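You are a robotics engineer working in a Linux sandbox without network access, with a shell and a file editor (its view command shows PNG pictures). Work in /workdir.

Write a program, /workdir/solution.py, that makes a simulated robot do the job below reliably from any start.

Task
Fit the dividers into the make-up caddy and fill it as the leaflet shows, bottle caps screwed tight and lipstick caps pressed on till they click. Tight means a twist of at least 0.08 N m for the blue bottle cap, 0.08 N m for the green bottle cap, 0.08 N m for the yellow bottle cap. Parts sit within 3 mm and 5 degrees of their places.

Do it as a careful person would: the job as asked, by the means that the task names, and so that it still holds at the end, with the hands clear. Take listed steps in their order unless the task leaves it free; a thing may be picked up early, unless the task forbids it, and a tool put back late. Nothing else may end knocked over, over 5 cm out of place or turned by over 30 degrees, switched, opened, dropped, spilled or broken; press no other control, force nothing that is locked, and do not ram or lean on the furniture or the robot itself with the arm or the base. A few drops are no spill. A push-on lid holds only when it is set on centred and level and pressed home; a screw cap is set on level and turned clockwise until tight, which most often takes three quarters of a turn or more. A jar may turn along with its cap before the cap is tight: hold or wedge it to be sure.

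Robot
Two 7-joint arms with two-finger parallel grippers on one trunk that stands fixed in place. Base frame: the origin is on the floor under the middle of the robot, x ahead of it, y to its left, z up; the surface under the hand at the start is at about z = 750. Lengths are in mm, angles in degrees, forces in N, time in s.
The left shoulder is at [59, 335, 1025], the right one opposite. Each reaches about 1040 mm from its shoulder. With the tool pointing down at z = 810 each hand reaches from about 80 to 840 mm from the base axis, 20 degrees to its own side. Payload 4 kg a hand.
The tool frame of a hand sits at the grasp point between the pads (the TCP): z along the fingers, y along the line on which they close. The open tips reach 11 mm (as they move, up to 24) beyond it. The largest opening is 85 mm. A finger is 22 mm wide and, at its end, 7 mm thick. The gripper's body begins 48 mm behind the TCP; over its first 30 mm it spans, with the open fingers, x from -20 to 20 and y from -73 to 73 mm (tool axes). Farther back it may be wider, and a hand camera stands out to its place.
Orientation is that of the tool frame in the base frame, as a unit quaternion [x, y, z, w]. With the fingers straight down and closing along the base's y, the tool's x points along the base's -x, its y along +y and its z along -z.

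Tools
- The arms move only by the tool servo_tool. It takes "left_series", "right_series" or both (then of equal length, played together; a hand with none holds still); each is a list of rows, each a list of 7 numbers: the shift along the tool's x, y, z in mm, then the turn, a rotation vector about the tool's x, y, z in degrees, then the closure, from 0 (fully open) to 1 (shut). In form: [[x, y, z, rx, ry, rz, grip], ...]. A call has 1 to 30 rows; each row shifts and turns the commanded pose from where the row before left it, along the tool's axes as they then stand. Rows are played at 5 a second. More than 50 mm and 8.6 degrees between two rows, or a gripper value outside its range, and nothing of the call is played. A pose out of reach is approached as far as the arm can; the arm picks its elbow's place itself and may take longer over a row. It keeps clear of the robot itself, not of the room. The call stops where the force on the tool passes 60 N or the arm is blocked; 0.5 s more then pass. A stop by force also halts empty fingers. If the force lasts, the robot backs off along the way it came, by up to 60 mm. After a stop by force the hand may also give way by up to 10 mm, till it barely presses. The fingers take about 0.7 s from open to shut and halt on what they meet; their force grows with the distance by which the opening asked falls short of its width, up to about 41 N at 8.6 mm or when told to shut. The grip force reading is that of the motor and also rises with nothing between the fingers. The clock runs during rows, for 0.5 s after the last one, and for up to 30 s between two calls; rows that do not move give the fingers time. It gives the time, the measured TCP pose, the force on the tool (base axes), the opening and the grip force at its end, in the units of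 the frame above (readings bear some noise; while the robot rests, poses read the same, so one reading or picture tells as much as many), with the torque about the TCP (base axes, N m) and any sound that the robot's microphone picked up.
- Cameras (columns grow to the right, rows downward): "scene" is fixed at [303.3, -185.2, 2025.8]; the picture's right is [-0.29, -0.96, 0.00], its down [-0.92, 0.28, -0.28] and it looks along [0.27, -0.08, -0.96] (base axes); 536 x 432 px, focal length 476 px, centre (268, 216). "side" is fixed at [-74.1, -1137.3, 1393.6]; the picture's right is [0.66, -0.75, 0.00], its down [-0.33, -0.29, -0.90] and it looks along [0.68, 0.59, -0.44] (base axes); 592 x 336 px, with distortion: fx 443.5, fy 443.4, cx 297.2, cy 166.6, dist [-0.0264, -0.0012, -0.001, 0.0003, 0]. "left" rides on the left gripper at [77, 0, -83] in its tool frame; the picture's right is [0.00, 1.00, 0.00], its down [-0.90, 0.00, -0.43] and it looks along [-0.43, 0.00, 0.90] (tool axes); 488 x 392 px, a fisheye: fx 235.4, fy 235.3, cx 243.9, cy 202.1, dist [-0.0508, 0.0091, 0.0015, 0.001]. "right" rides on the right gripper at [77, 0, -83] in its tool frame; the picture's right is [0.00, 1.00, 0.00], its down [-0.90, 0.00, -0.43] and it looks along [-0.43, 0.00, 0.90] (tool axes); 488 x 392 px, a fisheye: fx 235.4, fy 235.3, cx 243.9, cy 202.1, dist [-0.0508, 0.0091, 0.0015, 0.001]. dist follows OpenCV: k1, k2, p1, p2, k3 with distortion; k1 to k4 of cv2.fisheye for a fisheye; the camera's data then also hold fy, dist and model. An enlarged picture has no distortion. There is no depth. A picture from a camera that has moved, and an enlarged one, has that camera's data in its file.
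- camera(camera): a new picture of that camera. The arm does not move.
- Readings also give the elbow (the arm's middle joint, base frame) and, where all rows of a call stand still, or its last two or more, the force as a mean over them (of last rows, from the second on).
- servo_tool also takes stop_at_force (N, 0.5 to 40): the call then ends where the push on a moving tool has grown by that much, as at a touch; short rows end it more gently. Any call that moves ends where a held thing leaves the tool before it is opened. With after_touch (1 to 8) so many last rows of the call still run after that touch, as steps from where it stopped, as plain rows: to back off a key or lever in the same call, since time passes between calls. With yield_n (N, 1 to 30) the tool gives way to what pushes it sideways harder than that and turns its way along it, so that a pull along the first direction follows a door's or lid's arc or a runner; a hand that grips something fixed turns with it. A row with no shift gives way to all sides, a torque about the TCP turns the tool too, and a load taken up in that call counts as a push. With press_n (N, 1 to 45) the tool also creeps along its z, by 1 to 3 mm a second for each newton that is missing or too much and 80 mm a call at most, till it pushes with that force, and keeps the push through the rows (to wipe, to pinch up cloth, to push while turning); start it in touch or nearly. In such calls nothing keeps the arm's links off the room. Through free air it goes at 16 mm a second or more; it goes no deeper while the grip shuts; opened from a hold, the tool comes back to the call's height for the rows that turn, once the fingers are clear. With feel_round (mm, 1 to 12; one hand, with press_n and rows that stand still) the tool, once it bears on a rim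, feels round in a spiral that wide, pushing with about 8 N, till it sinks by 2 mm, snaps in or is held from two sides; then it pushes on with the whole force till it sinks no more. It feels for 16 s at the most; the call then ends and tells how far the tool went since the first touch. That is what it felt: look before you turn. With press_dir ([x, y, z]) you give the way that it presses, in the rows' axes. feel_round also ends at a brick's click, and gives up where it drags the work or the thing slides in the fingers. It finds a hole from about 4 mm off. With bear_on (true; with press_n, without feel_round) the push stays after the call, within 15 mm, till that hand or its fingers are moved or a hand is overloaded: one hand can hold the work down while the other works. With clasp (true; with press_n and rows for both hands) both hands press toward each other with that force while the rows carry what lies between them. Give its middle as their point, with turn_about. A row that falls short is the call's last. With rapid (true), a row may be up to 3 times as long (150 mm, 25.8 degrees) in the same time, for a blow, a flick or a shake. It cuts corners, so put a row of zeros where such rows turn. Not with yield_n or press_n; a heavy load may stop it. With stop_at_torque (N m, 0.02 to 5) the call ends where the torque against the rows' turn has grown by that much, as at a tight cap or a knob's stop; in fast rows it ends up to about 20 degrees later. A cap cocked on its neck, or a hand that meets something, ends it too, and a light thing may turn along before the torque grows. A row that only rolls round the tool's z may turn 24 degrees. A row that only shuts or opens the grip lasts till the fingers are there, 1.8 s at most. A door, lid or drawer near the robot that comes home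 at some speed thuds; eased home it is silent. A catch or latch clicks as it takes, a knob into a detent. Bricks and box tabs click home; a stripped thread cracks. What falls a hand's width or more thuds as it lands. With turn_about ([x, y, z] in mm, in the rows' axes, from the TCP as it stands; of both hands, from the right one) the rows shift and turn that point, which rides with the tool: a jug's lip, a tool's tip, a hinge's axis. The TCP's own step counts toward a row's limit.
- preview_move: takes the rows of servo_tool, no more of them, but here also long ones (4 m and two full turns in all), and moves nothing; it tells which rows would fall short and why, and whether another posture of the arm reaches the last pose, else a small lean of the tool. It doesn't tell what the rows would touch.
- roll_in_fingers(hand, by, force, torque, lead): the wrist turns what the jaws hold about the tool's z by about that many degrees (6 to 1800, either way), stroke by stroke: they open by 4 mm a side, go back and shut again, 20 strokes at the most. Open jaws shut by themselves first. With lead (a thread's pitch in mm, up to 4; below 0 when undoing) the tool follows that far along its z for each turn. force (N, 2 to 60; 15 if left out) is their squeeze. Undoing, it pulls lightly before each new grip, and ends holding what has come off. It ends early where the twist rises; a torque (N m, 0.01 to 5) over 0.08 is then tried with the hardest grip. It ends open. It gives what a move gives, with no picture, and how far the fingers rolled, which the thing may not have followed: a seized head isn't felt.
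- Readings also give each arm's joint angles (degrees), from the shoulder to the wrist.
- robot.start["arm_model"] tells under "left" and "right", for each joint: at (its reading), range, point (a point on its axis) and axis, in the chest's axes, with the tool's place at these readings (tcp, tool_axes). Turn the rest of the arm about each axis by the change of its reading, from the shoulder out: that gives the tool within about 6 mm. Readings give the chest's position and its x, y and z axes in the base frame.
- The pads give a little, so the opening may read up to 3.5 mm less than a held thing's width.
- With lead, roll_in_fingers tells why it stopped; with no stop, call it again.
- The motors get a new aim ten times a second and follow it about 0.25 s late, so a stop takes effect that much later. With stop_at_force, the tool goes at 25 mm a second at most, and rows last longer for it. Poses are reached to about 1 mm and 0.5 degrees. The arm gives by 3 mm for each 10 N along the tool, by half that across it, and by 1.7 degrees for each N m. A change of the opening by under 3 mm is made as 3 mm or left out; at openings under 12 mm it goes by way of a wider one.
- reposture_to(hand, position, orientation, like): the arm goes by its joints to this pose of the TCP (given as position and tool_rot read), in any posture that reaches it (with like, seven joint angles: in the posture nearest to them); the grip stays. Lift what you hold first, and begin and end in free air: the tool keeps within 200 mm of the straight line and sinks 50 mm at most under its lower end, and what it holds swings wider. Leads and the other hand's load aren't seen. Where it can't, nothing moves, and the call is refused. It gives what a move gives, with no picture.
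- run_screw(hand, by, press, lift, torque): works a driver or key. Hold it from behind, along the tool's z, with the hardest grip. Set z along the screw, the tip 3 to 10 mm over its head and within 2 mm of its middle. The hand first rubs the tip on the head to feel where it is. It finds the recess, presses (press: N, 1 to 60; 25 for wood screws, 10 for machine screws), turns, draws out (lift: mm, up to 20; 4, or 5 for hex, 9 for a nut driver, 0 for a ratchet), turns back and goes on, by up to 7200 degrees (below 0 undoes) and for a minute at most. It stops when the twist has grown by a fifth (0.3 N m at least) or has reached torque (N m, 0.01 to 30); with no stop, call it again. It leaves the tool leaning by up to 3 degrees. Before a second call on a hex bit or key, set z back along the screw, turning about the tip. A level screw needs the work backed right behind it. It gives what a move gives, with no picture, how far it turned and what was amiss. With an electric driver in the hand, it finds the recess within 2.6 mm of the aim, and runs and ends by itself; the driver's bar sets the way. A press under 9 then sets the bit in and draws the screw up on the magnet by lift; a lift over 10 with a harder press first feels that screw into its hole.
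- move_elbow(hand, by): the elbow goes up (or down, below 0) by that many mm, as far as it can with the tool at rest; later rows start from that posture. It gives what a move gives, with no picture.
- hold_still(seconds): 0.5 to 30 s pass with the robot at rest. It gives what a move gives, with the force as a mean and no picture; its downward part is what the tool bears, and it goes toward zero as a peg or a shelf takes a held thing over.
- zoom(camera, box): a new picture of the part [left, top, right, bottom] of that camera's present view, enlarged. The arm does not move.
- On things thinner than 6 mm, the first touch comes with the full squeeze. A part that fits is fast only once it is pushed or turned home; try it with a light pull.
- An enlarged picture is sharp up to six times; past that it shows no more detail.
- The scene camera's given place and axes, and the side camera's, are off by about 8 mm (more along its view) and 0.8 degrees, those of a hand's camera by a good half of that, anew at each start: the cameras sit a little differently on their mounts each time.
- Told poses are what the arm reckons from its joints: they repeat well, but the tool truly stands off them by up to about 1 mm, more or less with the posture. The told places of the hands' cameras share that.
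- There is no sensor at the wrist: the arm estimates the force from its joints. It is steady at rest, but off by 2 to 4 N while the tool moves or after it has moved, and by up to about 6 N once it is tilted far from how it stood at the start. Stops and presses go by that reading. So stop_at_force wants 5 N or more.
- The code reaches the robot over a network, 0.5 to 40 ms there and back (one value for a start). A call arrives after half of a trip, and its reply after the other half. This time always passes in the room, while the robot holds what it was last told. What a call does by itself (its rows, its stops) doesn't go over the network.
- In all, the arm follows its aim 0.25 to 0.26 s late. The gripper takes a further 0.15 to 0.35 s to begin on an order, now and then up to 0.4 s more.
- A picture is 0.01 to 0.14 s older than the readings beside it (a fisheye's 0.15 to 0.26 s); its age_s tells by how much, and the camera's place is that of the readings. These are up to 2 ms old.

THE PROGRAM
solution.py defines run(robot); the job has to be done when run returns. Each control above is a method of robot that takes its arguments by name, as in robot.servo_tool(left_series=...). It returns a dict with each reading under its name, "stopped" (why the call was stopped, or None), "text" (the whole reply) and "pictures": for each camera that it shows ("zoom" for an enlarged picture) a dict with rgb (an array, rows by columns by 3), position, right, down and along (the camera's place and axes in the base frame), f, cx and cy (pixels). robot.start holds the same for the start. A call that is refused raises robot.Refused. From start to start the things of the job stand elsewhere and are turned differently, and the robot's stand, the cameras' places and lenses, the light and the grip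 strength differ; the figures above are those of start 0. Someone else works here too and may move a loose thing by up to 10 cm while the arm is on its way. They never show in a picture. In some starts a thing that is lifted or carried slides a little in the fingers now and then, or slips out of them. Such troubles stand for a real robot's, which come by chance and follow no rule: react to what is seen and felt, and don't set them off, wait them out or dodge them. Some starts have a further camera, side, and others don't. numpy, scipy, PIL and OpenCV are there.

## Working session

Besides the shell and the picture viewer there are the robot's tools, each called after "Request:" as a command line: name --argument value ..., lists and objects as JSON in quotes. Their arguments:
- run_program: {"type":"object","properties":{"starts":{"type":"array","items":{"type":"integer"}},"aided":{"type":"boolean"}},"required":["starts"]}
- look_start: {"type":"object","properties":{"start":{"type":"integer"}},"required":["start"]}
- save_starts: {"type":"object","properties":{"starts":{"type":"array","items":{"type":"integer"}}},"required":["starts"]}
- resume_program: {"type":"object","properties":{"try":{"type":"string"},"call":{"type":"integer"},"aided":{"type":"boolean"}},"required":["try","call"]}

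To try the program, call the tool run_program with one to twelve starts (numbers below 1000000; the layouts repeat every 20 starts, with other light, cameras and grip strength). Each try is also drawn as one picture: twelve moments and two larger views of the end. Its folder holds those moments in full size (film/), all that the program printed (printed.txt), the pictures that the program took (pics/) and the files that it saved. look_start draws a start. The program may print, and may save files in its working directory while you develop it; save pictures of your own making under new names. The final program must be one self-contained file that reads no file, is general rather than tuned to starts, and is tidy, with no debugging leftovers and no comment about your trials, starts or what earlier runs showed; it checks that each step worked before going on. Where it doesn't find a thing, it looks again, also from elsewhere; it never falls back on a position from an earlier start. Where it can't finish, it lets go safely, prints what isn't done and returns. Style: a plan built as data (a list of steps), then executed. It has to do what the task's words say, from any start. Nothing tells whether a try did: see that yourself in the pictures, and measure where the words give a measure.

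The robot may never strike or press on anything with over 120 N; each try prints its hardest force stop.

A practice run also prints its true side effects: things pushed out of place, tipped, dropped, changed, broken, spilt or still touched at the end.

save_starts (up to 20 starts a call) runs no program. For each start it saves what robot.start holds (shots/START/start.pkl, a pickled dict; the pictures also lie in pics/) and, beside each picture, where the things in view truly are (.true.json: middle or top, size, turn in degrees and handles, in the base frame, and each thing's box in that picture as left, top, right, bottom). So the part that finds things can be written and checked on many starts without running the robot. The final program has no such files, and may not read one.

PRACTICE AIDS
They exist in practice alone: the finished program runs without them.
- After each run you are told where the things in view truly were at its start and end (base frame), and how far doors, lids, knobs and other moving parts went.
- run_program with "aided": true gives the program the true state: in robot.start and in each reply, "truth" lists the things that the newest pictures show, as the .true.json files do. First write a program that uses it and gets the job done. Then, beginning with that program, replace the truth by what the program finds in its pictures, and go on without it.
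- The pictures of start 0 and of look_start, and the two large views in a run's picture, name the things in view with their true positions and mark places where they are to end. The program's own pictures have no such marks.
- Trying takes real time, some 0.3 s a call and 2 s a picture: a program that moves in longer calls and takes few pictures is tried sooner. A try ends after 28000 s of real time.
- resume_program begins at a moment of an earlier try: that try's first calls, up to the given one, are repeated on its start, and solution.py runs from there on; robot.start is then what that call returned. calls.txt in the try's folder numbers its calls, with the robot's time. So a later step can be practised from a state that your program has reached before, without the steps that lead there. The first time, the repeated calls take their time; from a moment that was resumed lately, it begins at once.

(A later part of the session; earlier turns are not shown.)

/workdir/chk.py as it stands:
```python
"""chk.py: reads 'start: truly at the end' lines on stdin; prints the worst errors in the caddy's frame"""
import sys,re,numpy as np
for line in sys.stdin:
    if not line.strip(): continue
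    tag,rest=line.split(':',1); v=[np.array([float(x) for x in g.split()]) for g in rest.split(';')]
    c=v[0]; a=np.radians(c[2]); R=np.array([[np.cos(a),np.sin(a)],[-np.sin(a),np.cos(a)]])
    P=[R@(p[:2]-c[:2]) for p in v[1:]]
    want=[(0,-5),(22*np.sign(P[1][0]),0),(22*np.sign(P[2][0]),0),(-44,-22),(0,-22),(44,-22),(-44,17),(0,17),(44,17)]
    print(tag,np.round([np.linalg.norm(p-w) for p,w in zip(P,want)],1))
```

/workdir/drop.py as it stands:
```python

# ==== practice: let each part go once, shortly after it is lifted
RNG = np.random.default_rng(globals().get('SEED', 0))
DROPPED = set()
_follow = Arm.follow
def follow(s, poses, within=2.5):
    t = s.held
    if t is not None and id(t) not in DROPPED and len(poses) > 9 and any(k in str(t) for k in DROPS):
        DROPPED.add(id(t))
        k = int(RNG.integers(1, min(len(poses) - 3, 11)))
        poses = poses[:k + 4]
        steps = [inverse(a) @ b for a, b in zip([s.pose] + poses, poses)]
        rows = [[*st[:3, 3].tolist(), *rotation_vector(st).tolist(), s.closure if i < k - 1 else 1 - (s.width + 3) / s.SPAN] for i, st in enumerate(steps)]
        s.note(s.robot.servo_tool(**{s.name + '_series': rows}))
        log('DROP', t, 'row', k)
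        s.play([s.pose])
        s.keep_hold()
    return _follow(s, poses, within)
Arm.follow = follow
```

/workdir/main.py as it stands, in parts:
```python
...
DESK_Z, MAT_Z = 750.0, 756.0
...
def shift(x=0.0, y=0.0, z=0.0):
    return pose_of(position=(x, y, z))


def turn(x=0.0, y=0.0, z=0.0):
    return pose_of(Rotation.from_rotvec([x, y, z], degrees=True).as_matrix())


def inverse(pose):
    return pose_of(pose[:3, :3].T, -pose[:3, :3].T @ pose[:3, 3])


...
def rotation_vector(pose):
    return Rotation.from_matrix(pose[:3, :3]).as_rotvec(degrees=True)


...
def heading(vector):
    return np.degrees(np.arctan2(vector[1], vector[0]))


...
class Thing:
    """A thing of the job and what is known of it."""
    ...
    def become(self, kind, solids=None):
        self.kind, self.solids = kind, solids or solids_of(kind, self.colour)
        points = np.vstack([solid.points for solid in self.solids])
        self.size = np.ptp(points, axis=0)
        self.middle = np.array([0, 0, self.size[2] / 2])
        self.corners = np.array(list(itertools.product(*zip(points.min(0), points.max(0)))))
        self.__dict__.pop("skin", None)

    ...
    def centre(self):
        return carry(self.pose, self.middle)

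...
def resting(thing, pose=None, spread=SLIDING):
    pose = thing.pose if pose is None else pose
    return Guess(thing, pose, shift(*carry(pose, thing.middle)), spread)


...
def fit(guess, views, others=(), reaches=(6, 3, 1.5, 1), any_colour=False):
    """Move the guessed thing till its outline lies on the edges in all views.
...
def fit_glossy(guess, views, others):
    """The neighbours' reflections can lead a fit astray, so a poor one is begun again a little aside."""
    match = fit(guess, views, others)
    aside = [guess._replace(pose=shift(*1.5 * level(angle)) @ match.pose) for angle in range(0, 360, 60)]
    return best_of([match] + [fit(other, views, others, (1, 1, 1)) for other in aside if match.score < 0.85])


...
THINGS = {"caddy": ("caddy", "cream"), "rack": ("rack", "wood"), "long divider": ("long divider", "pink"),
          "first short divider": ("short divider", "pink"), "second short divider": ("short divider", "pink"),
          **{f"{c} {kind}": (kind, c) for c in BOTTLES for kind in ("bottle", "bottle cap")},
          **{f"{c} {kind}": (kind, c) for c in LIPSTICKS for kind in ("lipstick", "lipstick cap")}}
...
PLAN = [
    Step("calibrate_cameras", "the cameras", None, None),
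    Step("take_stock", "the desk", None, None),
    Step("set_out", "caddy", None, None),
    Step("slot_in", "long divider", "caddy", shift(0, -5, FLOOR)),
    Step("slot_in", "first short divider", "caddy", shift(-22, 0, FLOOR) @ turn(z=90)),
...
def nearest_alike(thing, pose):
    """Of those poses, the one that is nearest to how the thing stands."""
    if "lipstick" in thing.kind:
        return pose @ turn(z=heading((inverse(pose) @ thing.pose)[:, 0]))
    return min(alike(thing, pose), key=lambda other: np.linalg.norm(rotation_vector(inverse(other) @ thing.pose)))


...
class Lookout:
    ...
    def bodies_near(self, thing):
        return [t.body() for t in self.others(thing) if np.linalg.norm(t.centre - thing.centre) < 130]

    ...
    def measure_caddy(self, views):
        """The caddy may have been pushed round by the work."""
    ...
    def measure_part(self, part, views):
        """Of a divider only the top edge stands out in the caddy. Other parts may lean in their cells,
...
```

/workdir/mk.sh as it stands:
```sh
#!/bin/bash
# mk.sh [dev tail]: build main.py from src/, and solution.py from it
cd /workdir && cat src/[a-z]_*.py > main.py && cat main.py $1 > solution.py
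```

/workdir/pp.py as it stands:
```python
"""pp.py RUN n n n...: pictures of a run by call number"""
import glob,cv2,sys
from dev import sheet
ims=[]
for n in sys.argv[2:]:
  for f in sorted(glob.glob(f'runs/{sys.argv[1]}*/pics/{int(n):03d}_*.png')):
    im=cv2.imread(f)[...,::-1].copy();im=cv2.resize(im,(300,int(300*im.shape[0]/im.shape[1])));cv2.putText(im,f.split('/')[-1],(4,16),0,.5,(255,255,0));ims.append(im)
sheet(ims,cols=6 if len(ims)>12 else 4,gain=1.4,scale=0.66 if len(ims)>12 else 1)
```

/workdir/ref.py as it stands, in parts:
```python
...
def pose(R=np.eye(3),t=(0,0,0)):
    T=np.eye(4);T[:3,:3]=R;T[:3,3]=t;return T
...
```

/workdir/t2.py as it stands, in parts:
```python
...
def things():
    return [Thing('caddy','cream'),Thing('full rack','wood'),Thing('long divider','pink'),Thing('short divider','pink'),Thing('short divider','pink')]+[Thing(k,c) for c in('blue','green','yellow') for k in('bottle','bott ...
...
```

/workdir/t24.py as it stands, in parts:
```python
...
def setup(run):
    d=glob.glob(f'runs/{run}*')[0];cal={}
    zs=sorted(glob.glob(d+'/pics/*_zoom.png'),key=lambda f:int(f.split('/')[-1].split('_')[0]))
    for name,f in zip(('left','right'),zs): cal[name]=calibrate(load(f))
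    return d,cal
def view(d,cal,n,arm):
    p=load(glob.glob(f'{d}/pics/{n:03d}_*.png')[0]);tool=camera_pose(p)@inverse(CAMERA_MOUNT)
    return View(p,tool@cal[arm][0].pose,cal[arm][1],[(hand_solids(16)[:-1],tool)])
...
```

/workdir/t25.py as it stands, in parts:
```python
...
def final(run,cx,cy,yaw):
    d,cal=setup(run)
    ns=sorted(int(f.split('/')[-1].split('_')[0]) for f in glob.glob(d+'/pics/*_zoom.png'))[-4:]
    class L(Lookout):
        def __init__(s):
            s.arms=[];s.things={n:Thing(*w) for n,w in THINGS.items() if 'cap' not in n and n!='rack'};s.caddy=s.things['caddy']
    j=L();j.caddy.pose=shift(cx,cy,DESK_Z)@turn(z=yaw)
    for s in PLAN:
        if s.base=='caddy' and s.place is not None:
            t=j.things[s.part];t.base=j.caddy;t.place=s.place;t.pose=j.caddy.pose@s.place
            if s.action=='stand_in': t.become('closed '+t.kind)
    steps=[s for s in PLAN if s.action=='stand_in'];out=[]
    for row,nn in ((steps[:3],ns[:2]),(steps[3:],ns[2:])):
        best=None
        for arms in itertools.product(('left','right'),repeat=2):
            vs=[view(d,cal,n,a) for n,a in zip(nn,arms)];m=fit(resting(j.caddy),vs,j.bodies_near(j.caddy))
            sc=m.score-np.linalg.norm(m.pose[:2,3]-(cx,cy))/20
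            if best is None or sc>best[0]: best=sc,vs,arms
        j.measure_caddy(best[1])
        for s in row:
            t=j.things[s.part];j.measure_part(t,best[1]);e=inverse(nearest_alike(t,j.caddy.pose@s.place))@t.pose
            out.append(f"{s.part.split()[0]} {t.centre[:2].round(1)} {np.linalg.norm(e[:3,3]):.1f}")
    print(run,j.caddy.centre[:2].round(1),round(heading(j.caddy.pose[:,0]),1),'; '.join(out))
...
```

Request:
run_program --starts '[420,426,431,433,435,436,438,439]'

```text
start 420: the program ran to its end; ended at 1249 s after 860 calls; force stops 0; side effects: none; picture: runs/055_start420/film.png
truly, at the start (base frame, mm): cream make-up caddy middle [613.0, -8.0, 775.0], turned 97.0 degrees; long pink divider middle [756.0, 247.0, 780.0], turned -93.0 degrees; short pink divider middle [754.0, 199.0, 780.0], turned -93.0 degrees; short pink divider middle [752.0, 151.0, 780.0], turned -93.0 degrees; red lipstick middle [545.0, 282.0, 791.0], turned -18.0 degrees; orange lipstick middle [620.0, 112.0, 791.0], turned -112.0 degrees; purple lipstick middle [780.0, -51.0, 791.0], turned -65.0 degrees; blue lotion bottle middle [786.0, -302.0, 792.0], turned 108.0 degrees; green lotion bottle middle [547.0, -312.0, 792.0], turned -108.0 degrees; yellow lotion bottle middle [694.0, -87.0, 792.0], turned -90.0 degrees; red lipstick cap middle [693.0, -371.0, 773.0], turned 135.0 degrees; orange lipstick cap middle [647.0, -211.0, 773.0], turned -115.0 degrees; purple lipstick cap middle [559.0, -380.0, 773.0], turned 82.0 degrees; blue bottle cap middle [709.0, -155.0, 766.0], turned -21.0 degrees; green bottle cap middle [584.0, 189.0, 766.0], turned -168.0 degrees; yellow bottle cap middle [753.0, -211.0, 766.0], turned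 115.0 degrees
truly, at the end (base frame, mm): cream make-up caddy middle [366.0, 1.0, 769.0], turned 89.0 degrees; long pink divider middle [371.0, 1.0, 776.0], turned 179.0 degrees; short pink divider middle [366.0, -21.0, 776.0], turned 89.0 degrees; short pink divider middle [366.0, 23.0, 776.0], turned 89.0 degrees; red lipstick middle [388.0, -44.0, 793.0], turned -7.0 degrees; orange lipstick middle [389.0, 0.0, 793.0], turned -88.0 degrees; purple lipstick middle [389.0, 45.0, 793.0], turned -56.0 degrees; blue lotion bottle middle [349.0, -44.0, 794.0], turned 89.0 degrees; green lotion bottle middle [348.0, 1.0, 794.0], turned 90.0 degrees; yellow lotion bottle middle [349.0, 45.0, 794.0], turned 0.0 degrees; red lipstick cap middle [388.0, -44.0, 818.0], turned 158.0 degrees; orange lipstick cap middle [389.0, 0.0, 818.0], turned -68.0 degrees; purple lipstick cap middle [389.0, 45.0, 818.0], turned 83.0 degrees; blue bottle cap middle [349.0, -44.0, 830.0], turned 92.0 degrees; green bottle cap middle [348.0, 1.0, 830.0], turned -92.0 degrees; yellow bottle cap middle [349.0, 45.0, 830.0], turned -94.0 degrees
all parts: out of place: green bottle
all parts: out of place: green bottle
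all parts: out of place: blue bottle
all parts: out of place: blue bottle
The caddy is filled.

start 426: the program ran to its end; ended at 1427 s after 941 calls; force stops 0; side effects: none; picture: runs/055_start426/film.png
truly, at the start (base frame, mm): cream make-up caddy middle [666.0, -17.0, 775.0], turned -10.0 degrees; long pink divider middle [713.0, 382.0, 780.0], turned -92.0 degrees; short pink divider middle [712.0, 334.0, 780.0], turned -92.0 degrees; short pink divider middle [710.0, 286.0, 780.0], turned -92.0 degrees; red lipstick middle [641.0, 201.0, 791.0], turned 53.0 degrees; orange lipstick middle [492.0, 252.0, 791.0], turned 117.0 degrees; purple lipstick middle [538.0, 208.0, 791.0], turned 58.0 degrees; blue lotion bottle middle [495.0, -146.0, 792.0], turned -31.0 degrees; green lotion bottle middle [772.0, -81.0, 792.0], turned 101.0 degrees; yellow lotion bottle middle [542.0, -249.0, 792.0], turned -93.0 degrees; red lipstick cap middle [497.0, -6.0, 773.0], turned -98.0 degrees; orange lipstick cap middle [577.0, -135.0, 773.0], turned 111.0 degrees; purple lipstick cap middle [521.0, 109.0, 773.0], turned 58.0 degrees; blue bottle cap middle [702.0, -103.0, 766.0], turned -18.0 degrees; green bottle cap middle [774.0, 120.0, 766.0], turned 87.0 degrees; yellow bottle cap middle [521.0, -67.0, 766.0], turned 90.0 degrees
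truly, at the end (base frame, mm): cream make-up caddy middle [364.0, 0.0, 769.0], turned 90.0 degrees; long pink divider middle [369.0, -1.0, 776.0], turned 180.0 degrees; short pink divider middle [364.0, 21.0, 776.0], turned 90.0 degrees; short pink divider middle [364.0, -23.0, 776.0], turned 90.0 degrees; red lipstick middle [387.0, -46.0, 793.0], turned 56.0 degrees; orange lipstick middle [387.0, -1.0, 793.0], turned 126.0 degrees; purple lipstick middle [385.0, 43.0, 793.0], turned 68.0 degrees; blue lotion bottle middle [347.0, -44.0, 794.0], turned 0.0 degrees; green lotion bottle middle [346.0, -1.0, 794.0], turned -90.0 degrees; yellow lotion bottle middle [347.0, 45.0, 794.0], turned -1.0 degrees; red lipstick cap middle [387.0, -46.0, 818.0], turned -28.0 degrees; orange lipstick cap middle [387.0, -1.0, 818.0], turned 166.0 degrees; purple lipstick cap middle [385.0, 43.0, 818.0], turned 144.0 degrees; blue bottle cap middle [347.0, -44.0, 830.0], turned 75.0 degrees; green bottle cap middle [346.0, -1.0, 830.0], turned -150.0 degrees; yellow bottle cap middle [347.0, 45.0, 830.0], turned 165.0 degrees
green bottle: the green bottle has slipped from the fingers
The caddy is filled.

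start 431: the program ran to its end; ended at 1575 s after 1065 calls; force stops 0; side effects: none; picture: runs/055_start431/film.png
truly, at the start (base frame, mm): cream make-up caddy middle [528.0, -87.0, 775.0], turned 178.0 degrees; long pink divider middle [670.0, 271.0, 780.0], turned -88.0 degrees; short pink divider middle [672.0, 223.0, 780.0], turned -88.0 degrees; short pink divider middle [674.0, 175.0, 780.0], turned -88.0 degrees; red lipstick middle [495.0, 49.0, 791.0], turned 93.0 degrees; orange lipstick middle [674.0, 364.0, 761.0], turned -178.0 degrees; purple lipstick middle [518.0, 225.0, 791.0], turned -16.0 degrees; blue lotion bottle middle [529.0, -329.0, 792.0], turned -47.0 degrees; green lotion bottle middle [751.0, -236.0, 792.0], turned -28.0 degrees; yellow lotion bottle middle [739.0, 115.0, 792.0], turned -167.0 degrees; red lipstick cap middle [665.0, -118.0, 773.0], turned 133.0 degrees; orange lipstick cap middle [617.0, -225.0, 773.0], turned -5.0 degrees; purple lipstick cap middle [816.0, -337.0, 767.0], turned 141.0 degrees; blue bottle cap middle [751.0, -149.0, 766.0], turned 170.0 degrees; green bottle cap middle [487.0, 281.0, 766.0], turned -6.0 degrees; yellow bottle cap middle [552.0, 123.0, 766.0], turned 168.0 degrees
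truly, at the end (base frame, mm): cream make-up caddy middle [367.0, -1.0, 769.0], turned -91.0 degrees; long pink divider middle [362.0, 0.0, 776.0], turned 179.0 degrees; short pink divider middle [367.0, -22.0, 776.0], turned -91.0 degrees; short pink divider middle [368.0, 22.0, 776.0], turned -91.0 degrees; red lipstick middle [346.0, 45.0, 793.0], turned -151.0 degrees; orange lipstick middle [344.0, 1.0, 793.0], turned -167.0 degrees; purple lipstick middle [344.0, -45.0, 793.0], turned -55.0 degrees; blue lotion bottle middle [385.0, 44.0, 794.0], turned -1.0 degrees; green lotion bottle middle [384.0, -1.0, 794.0], turned 89.0 degrees; yellow lotion bottle middle [384.0, -46.0, 794.0], turned 89.0 degrees; red lipstick cap middle [346.0, 45.0, 818.0], turned 85.0 degrees; orange lipstick cap middle [344.0, 1.0, 818.0], turned 3.0 degrees; purple lipstick cap middle [344.0, -45.0, 818.0], turned -48.0 degrees; blue bottle cap middle [385.0, 44.0, 830.0], turned 150.0 degrees; green bottle cap middle [384.0, -1.0, 830.0], turned 64.0 degrees; yellow bottle cap middle [384.0, -46.0, 830.0], turned -102.0 degrees
blue bottle: the blue bottle has slipped from the fingers
blue bottle: the blue bottle has shifted in the fingers
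The caddy is filled.

start 433: the program ran to its end; ended at 1287 s after 885 calls; force stops 0; side effects: none; picture: runs/055_start433/film.png
truly, at the start (base frame, mm): cream make-up caddy middle [642.0, 18.0, 775.0], turned -13.0 degrees; long pink divider middle [686.0, 242.0, 780.0], turned -87.0 degrees; short pink divider middle [688.0, 195.0, 780.0], turned -87.0 degrees; short pink divider middle [690.0, 147.0, 780.0], turned -87.0 degrees; red lipstick middle [541.0, 282.0, 791.0], turned 72.0 degrees; orange lipstick middle [611.0, 130.0, 791.0], turned -111.0 degrees; purple lipstick middle [765.0, 133.0, 791.0], turned 163.0 degrees; blue lotion bottle middle [555.0, -460.0, 766.0], turned -155.0 degrees; green lotion bottle middle [547.0, -180.0, 792.0], turned -134.0 degrees; yellow lotion bottle middle [757.0, -151.0, 792.0], turned 11.0 degrees; red lipstick cap middle [661.0, -349.0, 773.0], turned 106.0 degrees; orange lipstick cap middle [647.0, -242.0, 773.0], turned 39.0 degrees; purple lipstick cap middle [681.0, -89.0, 773.0], turned -141.0 degrees; blue bottle cap middle [755.0, -292.0, 766.0], turned 10.0 degrees; green bottle cap middle [496.0, 196.0, 766.0], turned 41.0 degrees; yellow bottle cap middle [535.0, 46.0, 766.0], turned -179.0 degrees
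truly, at the end (base frame, mm): cream make-up caddy middle [366.0, -1.0, 769.0], turned -91.0 degrees; long pink divider middle [361.0, -1.0, 776.0], turned 179.0 degrees; short pink divider middle [367.0, 21.0, 776.0], turned -91.0 degrees; short pink divider middle [366.0, -23.0, 776.0], turned -91.0 degrees; red lipstick middle [345.0, 44.0, 793.0], turned 62.0 degrees; orange lipstick middle [346.0, -1.0, 793.0], turned 4.0 degrees; purple lipstick middle [344.0, -44.0, 793.0], turned 172.0 degrees; blue lotion bottle middle [384.0, 43.0, 794.0], turned 88.0 degrees; green lotion bottle middle [383.0, -2.0, 794.0], turned -1.0 degrees; yellow lotion bottle middle [382.0, -47.0, 794.0], turned 89.0 degrees; red lipstick cap middle [345.0, 44.0, 818.0], turned 79.0 degrees; orange lipstick cap middle [346.0, -1.0, 818.0], turned 56.0 degrees; purple lipstick cap middle [344.0, -44.0, 818.0], turned -132.0 degrees; blue bottle cap middle [384.0, 43.0, 830.0], turned 110.0 degrees; green bottle cap middle [383.0, -2.0, 830.0], turned 124.0 degrees; yellow bottle cap middle [382.0, -47.0, 830.0], turned -106.0 degrees
caddy: the cream caddy is not where it was
The caddy is filled.

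start 435: the program ran to its end; ended at 1308 s after 880 calls; force stops 0; side effects: none; picture: runs/055_start435/film.png
truly, at the start (base frame, mm): cream make-up caddy middle [532.0, -14.0, 775.0], turned -43.0 degrees; long pink divider middle [707.0, 205.0, 780.0], turned -90.0 degrees; short pink divider middle [707.0, 157.0, 780.0], turned -90.0 degrees; short pink divider middle [706.0, 109.0, 780.0], turned -90.0 degrees; red lipstick middle [502.0, 187.0, 791.0], turned 157.0 degrees; orange lipstick middle [505.0, 252.0, 791.0], turned -37.0 degrees; purple lipstick middle [674.0, 305.0, 761.0], turned -2.0 degrees; blue lotion bottle middle [582.0, -189.0, 792.0], turned 155.0 degrees; green lotion bottle middle [844.0, -331.0, 766.0], turned 33.0 degrees; yellow lotion bottle middle [634.0, -279.0, 792.0], turned -10.0 degrees; red lipstick cap middle [626.0, -429.0, 773.0], turned 6.0 degrees; orange lipstick cap middle [487.0, -328.0, 773.0], turned 116.0 degrees; purple lipstick cap middle [699.0, -119.0, 773.0], turned -38.0 degrees; blue bottle cap middle [539.0, -394.0, 766.0], turned -112.0 degrees; green bottle cap middle [557.0, 148.0, 766.0], turned 180.0 degrees; yellow bottle cap middle [699.0, -28.0, 766.0], turned -26.0 degrees
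truly, at the end (base frame, mm): cream make-up caddy middle [372.0, 4.0, 769.0], turned -103.0 degrees; long pink divider middle [367.0, 5.0, 776.0], turned 167.0 degrees; short pink divider middle [377.0, 26.0, 776.0], turned -103.0 degrees; short pink divider middle [367.0, -17.0, 776.0], turned -103.0 degrees; red lipstick middle [362.0, 52.0, 793.0], turned 101.0 degrees; orange lipstick middle [352.0, 9.0, 793.0], turned -20.0 degrees; purple lipstick middle [341.0, -34.0, 793.0], turned 94.0 degrees; blue lotion bottle middle [398.0, 43.0, 794.0], turned 166.0 degrees; green lotion bottle middle [388.0, 1.0, 794.0], turned -14.0 degrees; yellow lotion bottle middle [379.0, -42.0, 794.0], turned 166.0 degrees; red lipstick cap middle [362.0, 52.0, 818.0], turned 41.0 degrees; orange lipstick cap middle [352.0, 9.0, 818.0], turned -159.0 degrees; purple lipstick cap middle [341.0, -34.0, 818.0], turned -44.0 degrees; blue bottle cap middle [398.0, 43.0, 830.0], turned 23.0 degrees; green bottle cap middle [388.0, 1.0, 830.0], turned -130.0 degrees; yellow bottle cap middle [379.0, -42.0, 830.0], turned -167.0 degrees
The caddy is filled.

start 436: the program ran to its end; ended at 1388 s after 920 calls; force stops 0; side effects: none; picture: runs/055_start436/film.png
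truly, at the start (base frame, mm): cream make-up caddy middle [613.0, 58.0, 775.0], turned -88.0 degrees; long pink divider middle [700.0, 354.0, 780.0], turned -88.0 degrees; short pink divider middle [701.0, 306.0, 780.0], turned -88.0 degrees; short pink divider middle [702.0, 258.0, 780.0], turned -88.0 degrees; red lipstick middle [545.0, 254.0, 791.0], turned 61.0 degrees; orange lipstick middle [540.0, 402.0, 791.0], turned 51.0 degrees; purple lipstick middle [486.0, 184.0, 791.0], turned 178.0 degrees; blue lotion bottle middle [643.0, -149.0, 792.0], turned 110.0 degrees; green lotion bottle middle [703.0, -243.0, 792.0], turned 46.0 degrees; yellow lotion bottle middle [538.0, -119.0, 792.0], turned 147.0 degrees; red lipstick cap middle [628.0, -249.0, 773.0], turned 29.0 degrees; orange lipstick cap middle [641.0, -200.0, 773.0], turned -54.0 degrees; purple lipstick cap middle [513.0, -253.0, 773.0], turned -160.0 degrees; blue bottle cap middle [609.0, -62.0, 766.0], turned 43.0 degrees; green bottle cap middle [529.0, 154.0, 766.0], turned 71.0 degrees; yellow bottle cap middle [737.0, -67.0, 766.0], turned -147.0 degrees
truly, at the end (base frame, mm): cream make-up caddy middle [360.0, 6.0, 769.0], turned -95.0 degrees; long pink divider middle [355.0, 6.0, 776.0], turned 175.0 degrees; short pink divider middle [358.0, -16.0, 776.0], turned -95.0 degrees; short pink divider middle [362.0, 28.0, 776.0], turned -95.0 degrees; red lipstick middle [343.0, 51.0, 793.0], turned 10.0 degrees; orange lipstick middle [338.0, 8.0, 793.0], turned 40.0 degrees; purple lipstick middle [334.0, -36.0, 793.0], turned 159.0 degrees; blue lotion bottle middle [382.0, 49.0, 794.0], turned 174.0 degrees; green lotion bottle middle [378.0, 5.0, 794.0], turned 175.0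 degrees; yellow lotion bottle middle [372.0, -40.0, 794.0], turned -95.0 degrees; red lipstick cap middle [343.0, 51.0, 818.0], turned -2.0 degrees; orange lipstick cap middle [338.0, 8.0, 818.0], turned -68.0 degrees; purple lipstick cap middle [334.0, -36.0, 818.0], turned -94.0 degrees; blue bottle cap middle [382.0, 49.0, 830.0], turned 158.0 degrees; green bottle cap middle [378.0, 5.0, 830.0], turned 135.0 degrees; yellow bottle cap middle [372.0, -40.0, 830.0], turned 9.0 degrees
red lipstick cap: the red lipstick cap has slipped from the fingers
purple lipstick cap: the purple lipstick cap has slipped from the fingers
The caddy is filled.

start 438: the program ran to its end; ended at 1154 s after 797 calls; force stops 0; side effects: none; picture: runs/055_start438/film.png
truly, at the start (base frame, mm): cream make-up caddy middle [668.0, -2.0, 775.0], turned 88.0 degrees; long pink divider middle [701.0, 278.0, 780.0], turned -89.0 degrees; short pink divider middle [703.0, 230.0, 780.0], turned -89.0 degrees; short pink divider middle [704.0, 182.0, 780.0], turned -89.0 degrees; red lipstick middle [556.0, 197.0, 791.0], turned -177.0 degrees; orange lipstick middle [504.0, 329.0, 791.0], turned -174.0 degrees; purple lipstick middle [669.0, 113.0, 791.0], turned -1.0 degrees; blue lotion bottle middle [654.0, -272.0, 792.0], turned 90.0 degrees; green lotion bottle middle [751.0, -44.0, 792.0], turned 116.0 degrees; yellow lotion bottle middle [534.0, -226.0, 792.0], turned 58.0 degrees; red lipstick cap middle [514.0, -343.0, 773.0], turned 126.0 degrees; orange lipstick cap middle [525.0, -142.0, 773.0], turned -57.0 degrees; purple lipstick cap middle [521.0, 17.0, 773.0], turned -88.0 degrees; blue bottle cap middle [642.0, -328.0, 766.0], turned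 34.0 degrees; green bottle cap middle [661.0, -132.0, 766.0], turned -175.0 degrees; yellow bottle cap middle [495.0, 169.0, 766.0], turned 68.0 degrees
truly, at the end (base frame, mm): cream make-up caddy middle [366.0, 1.0, 769.0], turned 90.0 degrees; long pink divider middle [371.0, 1.0, 776.0], turned -180.0 degrees; short pink divider middle [366.0, 22.0, 776.0], turned 90.0 degrees; short pink divider middle [366.0, -22.0, 776.0], turned 90.0 degrees; red lipstick middle [388.0, -44.0, 793.0], turned -162.0 degrees; orange lipstick middle [387.0, 2.0, 793.0], turned -171.0 degrees; purple lipstick middle [388.0, 44.0, 793.0], turned -17.0 degrees; blue lotion bottle middle [349.0, -43.0, 794.0], turned -90.0 degrees; green lotion bottle middle [349.0, 1.0, 794.0], turned 0.0 degrees; yellow lotion bottle middle [348.0, 45.0, 794.0], turned 179.0 degrees; red lipstick cap middle [388.0, -44.0, 818.0], turned 176.0 degrees; orange lipstick cap middle [387.0, 2.0, 818.0], turned -171.0 degrees; purple lipstick cap middle [388.0, 44.0, 818.0], turned -34.0 degrees; blue bottle cap middle [349.0, -43.0, 830.0], turned -159.0 degrees; green bottle cap middle [349.0, 1.0, 830.0], turned -55.0 degrees; yellow bottle cap middle [348.0, 45.0, 830.0], turned 128.0 degrees
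The caddy is filled.

start 439: the program ran to its end; ended at 1280 s after 848 calls; force stops 0; side effects: none; picture: runs/055_start439/film.png
truly, at the start (base frame, mm): cream make-up caddy middle [727.0, -47.0, 775.0], turned 22.0 degrees; long pink divider middle [762.0, 249.0, 780.0], turned -91.0 degrees; short pink divider middle [761.0, 201.0, 780.0], turned -91.0 degrees; short pink divider middle [760.0, 153.0, 780.0], turned -91.0 degrees; red lipstick middle [639.0, 305.0, 791.0], turned -66.0 degrees; orange lipstick middle [685.0, 153.0, 791.0], turned 165.0 degrees; purple lipstick middle [615.0, 243.0, 791.0], turned -7.0 degrees; blue lotion bottle middle [872.0, -367.0, 786.0], turned -104.0 degrees; green lotion bottle middle [760.0, -282.0, 792.0], turned 61.0 degrees; yellow lotion bottle middle [537.0, -349.0, 792.0], turned -29.0 degrees; red lipstick cap middle [665.0, -325.0, 773.0], turned -58.0 degrees; orange lipstick cap middle [587.0, -380.0, 773.0], turned -157.0 degrees; purple lipstick cap middle [537.0, -79.0, 773.0], turned 132.0 degrees; blue bottle cap middle [697.0, -182.0, 766.0], turned -26.0 degrees; green bottle cap middle [767.0, -223.0, 766.0], turned -48.0 degrees; yellow bottle cap middle [595.0, 62.0, 766.0], turned -156.0 degrees
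truly, at the end (base frame, mm): cream make-up caddy middle [367.0, 2.0, 769.0], turned 89.0 degrees; long pink divider middle [372.0, 2.0, 776.0], turned 179.0 degrees; short pink divider middle [367.0, -21.0, 776.0], turned 89.0 degrees; short pink divider middle [368.0, 23.0, 776.0], turned 89.0 degrees; red lipstick middle [388.0, -43.0, 793.0], turned -29.0 degrees; orange lipstick middle [390.0, 1.0, 793.0], turned 178.0 degrees; purple lipstick middle [390.0, 46.0, 793.0], turned -39.0 degrees; blue lotion bottle middle [349.0, -42.0, 794.0], turned 179.0 degrees; green lotion bottle middle [350.0, 2.0, 794.0], turned 180.0 degrees; yellow lotion bottle middle [350.0, 46.0, 794.0], turned 89.0 degrees; red lipstick cap middle [388.0, -43.0, 818.0], turned -41.0 degrees; orange lipstick cap middle [390.0, 1.0, 818.0], turned 65.0 degrees; purple lipstick cap middle [390.0, 46.0, 818.0], turned 125.0 degrees; blue bottle cap middle [349.0, -42.0, 830.0], turned 127.0 degrees; green bottle cap middle [350.0, 2.0, 830.0], turned -130.0 degrees; yellow bottle cap middle [350.0, 46.0, 830.0], turned -90.0 degrees
The caddy is filled.
```

```bash
cd /workdir; python3 chk.py <<'E'
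420:366 1 89;371 1;366 -21;366 23;388 -44;389 0;389 45;349 -44;348 1;349 45
426:364 0 90;369 -1;364 21;364 -23;387 -46;387 -1;385 43;347 -44;346 -1;347 45
431:367 -1 -91;362 0;367 -22;368 22;346 45;344 1;344 -45;385 44;384 -1;384 -46
433:366 -1 -91;361 -1;367 21;366 -23;345 44;346 -1;344 -44;384 43;383 -2;382 -47
435:372 4 -103;367 5;377 26;367 -17;362 52;352 9;341 -34;398 43;388 1;379 -42
436:360 6 -95;355 6;358 -16;362 28;343 51;338 8;334 -36;382 49;378 5;372 -40
438:366 1 90;371 1;366 22;366 -22;388 -44;387 2;388 44;349 -43;349 1;348 45
439:367 2 89;372 2;367 -21;368 23;388 -43;390 1;390 46;349 -42;350 2;350 46
E
L=$(ls runs/055_start420/pics/*_zoom.png | sed 's/.*\///; s/_zoom.png//' | sort -n | tail -36 | tr '\n' ' '); echo $L; python3 pp.py 055_start420 $(echo $L | cut -d' ' -f5-28)
```

```text
420 [0.1 0.4 0.4 1.  1.2 0.5 1.5 1.  0.8]
426 [1.  1.  1.  2.2 1.4 1.4 0.  1.4 1. ]
431 [0.9 1.1 1.2 1.6 1.9 0.5 1.3 0.3 1. ]
433 [0.1 0.6 0.4 0.7 2.  1.  0.4 0.7 1.7]
435 [0.2 0.6 0.4 1.5 1.4 0.3 0.5 1.  0.8]
436 [0.4 0.1 0.1 1.3 0.1 0.3 1.4 1.2 1.3]
438 [0.  1.  1.  1.  1.4 1.  0.  0.  1. ]
439 [0.1 1.1 1.2 0.7 1.2 0.5 0.4 0.3 0.8]
796 799 806 807 810 811 819 822 825 828 831 835 840 843 846 849 852 855 860 863 866 869 872 875 880 883 886 889 892 895 901 904 907 910 913 916
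```

View /workdir/v/m.png

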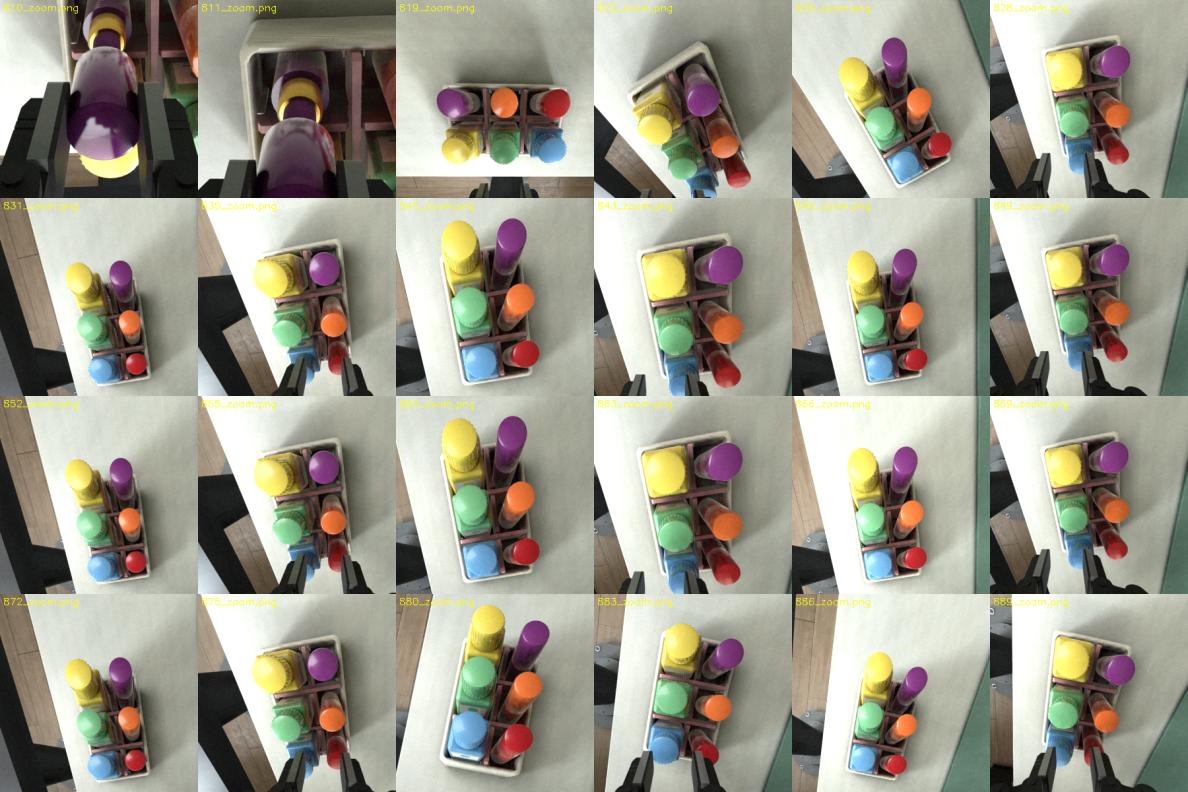

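```bash
cd /workdir; cat > t29.py <<'E'
from t24 import *
np.set_printoptions(precision=1,suppress=True)
d,cal=setup('055_start420');cx,cy,yaw=366,1,89
class L(Lookout):
    def __init__(s):
        s.arms=[];s.things={n:Thing(*w) for n,w in THINGS.items() if 'cap' not in n and n!='rack'};s.caddy=s.things['caddy']
def fresh():
    j=L();j.caddy.pose=shift(cx,cy,DESK_Z)@turn(z=yaw)
    for s in PLAN:
        if s.base=='caddy' and s.place is not None:
            t=j.things[s.part];t.base=j.caddy;t.place=s.place;t.pose=j.caddy.pose@s.place
            if s.action=='stand_in': t.become('closed '+t.kind)
    return j
steps=[s for s in PLAN if s.action=='stand_in']
for nn in ((825,828),(831,835),(840,843),(846,849),(860,863),(866,869),(880,883),(886,889),(901,904),(907,910)):
    j=fresh();best=None
    for arms in itertools.product(('left','right'),repeat=2):
        vs=[view(d,cal,n,a) for n,a in zip(nn,arms)];m=fit(resting(j.caddy),vs,j.bodies_near(j.caddy))
        sc=m.score-np.linalg.norm(m.pose[:2,3]-(cx,cy))/20
        if best is None or sc>best[0]: best=sc,vs,arms,m.score
    j.measure_caddy(best[1]);out=[]
    for s in steps[:3]:
        t=j.things[s.part];sc=fit_glossy(resting(t),best[1],j.bodies_near(t)).score;j.measure_part(t,best[1]);e=inverse(nearest_alike(t,j.caddy.pose@s.place))@t.pose
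        out.append(f"{s.part[0]} {t.centre[:2]} {np.linalg.norm(e[:3,3]):.1f} {rotation_vector(e)[2]:.1f}d s{sc:.2f}")
    print(nn,best[2][0][0],j.caddy.centre[:2],round(heading(j.caddy.pose[:,0]),1),f"s{best[3]:.2f}",'; '.join(out))
E
python3 t29.py
```

```text
(825, 828) r [365.9   0.4] 89.3 s0.87 b [349.2 -44.7] 1.5 0.3d s0.87; g [347.6   0.7] 1.3 -5.6d s0.81; y [348.6  45.3] 1.1 0.5d s0.93
(831, 835) r [365.8   0.3] 89.3 s0.81 b [349.  -44.6] 1.3 0.2d s0.83; g [348.1   0.7] 0.7 0.2d s0.88; y [348.4  45.2] 1.2 0.5d s0.92
(840, 843) r [366.1   0.7] 89.3 s0.89 b [349.4 -44.4] 1.5 0.1d s0.88; g [348.4   1. ] 0.7 0.2d s0.86; y [348.9  45.6] 1.1 0.4d s0.94
(846, 849) r [366.1   0.7] 89.3 s0.85 b [349.4 -44.3] 1.5 -0.1d s0.91; g [348.5   0.9] 0.5 0.2d s0.88; y [348.8  45.6] 1.1 0.4d s0.91
(860, 863) r [365.9   0.6] 89.3 s0.89 b [349.2 -44.4] 1.5 0.1d s0.86; g [348.2   0.9] 0.7 -2.0d s0.90; y [348.6  45.5] 1.0 0.7d s0.90
(866, 869) r [365.9   0.6] 89.3 s0.86 b [349.1 -44.4] 1.4 0.0d s0.88; g [348.1   1. ] 0.8 -0.3d s0.85; y [348.5  45.6] 1.1 0.3d s0.92
(880, 883) r [366.  -1.] 89.3 s0.88 b [349.3 -44.4] 0.9 0.2d s0.93; g [348.6   1.1] 1.9 0.4d s0.87; y [348.8  45.8] 2.7 0.9d s0.97
(886, 889) r [366.2   0.9] 89.3 s0.86 b [349.5 -44.1] 1.4 0.3d s0.87; g [348.7   1. ] 0.6 0.5d s0.85; y [348.8  45.8] 1.2 0.3d s0.91
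(901, 904) r [365.9  -0.9] 89.3 s0.90 b [349.1 -44.4] 0.8 0.1d s0.93; g [348.3   1.2] 2.0 0.1d s0.87; y [348.7  45.8] 2.6 0.8d s0.96
(907, 910) r [366.1   0.7] 89.3 s0.84 b [349.3 -44.3] 1.4 0.3d s0.90; g [348.6   0.8] 0.4 0.6d s0.77; y [348.6  45.6] 1.2 0.0d s0.91
```

```bash
cd /workdir; cp solution.py good_055.py; cat x1.py | head -20; cat mkr.py; (echo "import os; SEED = int.from_bytes(os.urandom(2), 'big'); DROPS = ('divider', 'bottle', 'lipstick')"; cat drop.py) > x4.py; python3 mkr.py -x x4.py; tail -25 solution.py | head -8
```

```text
# ==== practice: flip the wrist once, and let some parts go
_set_out = Job.set_out
def set_out(s, *a):
    _set_out(s, *a)
    global RNG
    RNG = np.random.default_rng(int(abs(s.caddy.centre[0] + s.things['rack'].centre[1]) * 1000))
    DROPS.extend(n for n in ['long div', 'short div', 'blue bottle', 'green bottle cap', 'yellow bottle', 'red lipstick', 'purple lipstick cap', 'orange lipstick'] if RNG.random() < 0.3)
    log('DROPS', DROPS)
    arm = s.use(s.arms[int(RNG.integers(2))])
    for p, yaw, lean in (((708, 207, 900), -120, 45), ((560, 330, 880), 160, 55), ((650, 300, 900), 180, 0)):
        arm.travel(tool_pose((p[0], p[1] * arm.side, p[2]), yaw * arm.side, lean))
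        log('FLIP', arm.name, arm.joints, arm.tangled)
Job.set_out = set_out
_unt = Arm.untangle
def untangle(s):
    t = s.tangled
    if t: log('UNTANGLE', s.name, s.joints)
    _unt(s)
    if t: log('UNTANGLED', s.name, s.joints, s.tangled)
"""mkr.py [RUN 'part'] [-u 'until part'] [-x extra.py]: dev build, resuming at a step"""
import sys,pickle,glob,base64,zlib,subprocess
a=sys.argv[1:];extra=''
def opt(k):
    if k in a:
        i=a.index(k);v=a[i+1];del a[i:i+2];return v
u,x,o,at=opt('-u'),opt('-x'),opt('-o'),opt('-at')
if u: extra+=f'\nUNTIL = {u!r}\n'
if o: extra+=f'\nONLY = {o.split(",")!r}\n'
if a:
    d=glob.glob(f'runs/{a[0]}*/ckpt.pkl')[0];b=pickle.load(open(d,'rb'))[at or a[1]]
    extra+=f'\nRESUME = ({a[1]!r}, {base64.b64encode(zlib.compress(b)).decode()!r})\n'
    print(d.split('/')[1],'call',pickle.loads(b)['call'])
if x: extra+=open(x).read()
subprocess.run(['./mk.sh','tail.py']);open('solution.py','a').write(extra)
        open('log.txt', 'w').write('\n'.join(LOG))
        for f in FITS + MARKS + FINDS: f['others'] = plain(f.get('others', [])); f['views'] = [(v[0], v[1], v[2], plain(v[3])) for v in f['views']]
        pickle.dump(FITS, open('fits.pkl', 'wb'))
        pickle.dump(MARKS, open('marks.pkl', 'wb')); pickle.dump(FINDS, open('finds.pkl', 'wb'))
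        pickle.dump(CKPT, open('ckpt.pkl', 'wb'))
import os; SEED = int.from_bytes(os.urandom(2), 'big'); DROPS = ('divider', 'bottle', 'lipstick')

# ==== practice: let each part go once, shortly after it is lifted
```

```bash
cd /workdir && md5sum solution.py good_055.py && cat mk.sh && cat x4.py && cat sm.sh && wc -l src/*.py
```

```text
918d72734b2cf63ace83711afee63aff  solution.py
a9d57ec2d6215aeda3e93ac61a5f8cd4  good_055.py
#!/bin/bash
# mk.sh [dev tail]: build main.py from src/, and solution.py from it
cd /workdir && cat src/[a-z]_*.py > main.py && cat main.py $1 > solution.py
import os; SEED = int.from_bytes(os.urandom(2), 'big'); DROPS = ('divider', 'bottle', 'lipstick')

# ==== practice: let each part go once, shortly after it is lifted
RNG = np.random.default_rng(globals().get('SEED', 0))
DROPPED = set()
_follow = Arm.follow
def follow(s, poses, within=2.5):
    t = s.held
    if t is not None and id(t) not in DROPPED and len(poses) > 9 and any(k in str(t) for k in DROPS):
        DROPPED.add(id(t))
        k = int(RNG.integers(1, min(len(poses) - 3, 11)))
        poses = poses[:k + 4]
        steps = [inverse(a) @ b for a, b in zip([s.pose] + poses, poses)]
        rows = [[*st[:3, 3].tolist(), *rotation_vector(st).tolist(), s.closure if i < k - 1 else 1 - (s.width + 3) / s.SPAN] for i, st in enumerate(steps)]
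        s.note(s.robot.servo_tool(**{s.name + '_series': rows}))
        log('DROP', t, 'row', k)
        s.play([s.pose])
        s.keep_hold()
    return _follow(s, poses, within)
Arm.follow = follow
#!/bin/bash
# summary of runs
for d in /workdir/runs/$1*; do echo "== $(basename $d)"; grep 'STEP\|FAULT\|twist\|Error\|nudge\|heard\|bring_near\|find_a\|hand_over\|leant\|found' $d/log.txt | grep -v 'plan ->' | sed 's/.*heard: \([a-z]*\).*/<\1>/; s/.*\(the [a-z]* [a-z]* leant\).*up to \([0-9]*\).*/!!!\1 \2/; s/\[[0-9]*\] twist /~/; s/ cpu [0-9]*//; s/\[[0-9]*\] nudge.*/nudge/; s/STEP //; s/ bottle/B/g; s/ lipstick/L/g; s/ divider/D/g; s/\[[0-9]*\] \(find_a[a-z]*\|bring_near\|hand_over\).*/\1/; s/\[[0-9]*\] found \([0-9]*\) .* score \([0-9.]*\) at \(.*\) true (\(.*\))/{\1 \2 \3 | \4}/; s/\.0\b//g; s/FAULT the/FAULT/' | cut -c1-150 | tr '\n' ' ' | sed 's/\(~-\?0\(\.0[0-9]\)\? \)\{2,\}/~.. /g'; echo; done
  279 src/a_geometry.py
  241 src/b_vision.py
  181 src/c_search.py
  266 src/d_arm.py
  104 src/e_grasp.py
  668 src/f_job.py
 1739 total
```

```bash
cd /workdir && ./mk.sh && md5sum solution.py good_055.py && python3 -c "import ast;ast.parse(open('solution.py').read())" && grep -n "truth\|open(\|imwrite\|pickle\|log(" solution.py | head; cat chk.py
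```

```text
a9d57ec2d6215aeda3e93ac61a5f8cd4  solution.py
a9d57ec2d6215aeda3e93ac61a5f8cd4  good_055.py
508:        light = np.log(view.sample(view.rgb, points).max(2) + 0.05)
639:        lights = [np.log(view.rgb.min(2) + 0.1) for view in self.views]
"""chk.py: reads 'start: truly at the end' lines on stdin; prints the worst errors in the caddy's frame"""
import sys,re,numpy as np
for line in sys.stdin:
    if not line.strip(): continue
    tag,rest=line.split(':',1); v=[np.array([float(x) for x in g.split()]) for g in rest.split(';')]
    c=v[0]; a=np.radians(c[2]); R=np.array([[np.cos(a),np.sin(a)],[-np.sin(a),np.cos(a)]])
    P=[R@(p[:2]-c[:2]) for p in v[1:]]
    want=[(0,-5),(22*np.sign(P[1][0]),0),(22*np.sign(P[2][0]),0),(-44,-22),(0,-22),(44,-22),(-44,17),(0,17),(44,17)]
    print(tag,np.round([np.linalg.norm(p-w) for p,w in zip(P,want)],1))
```

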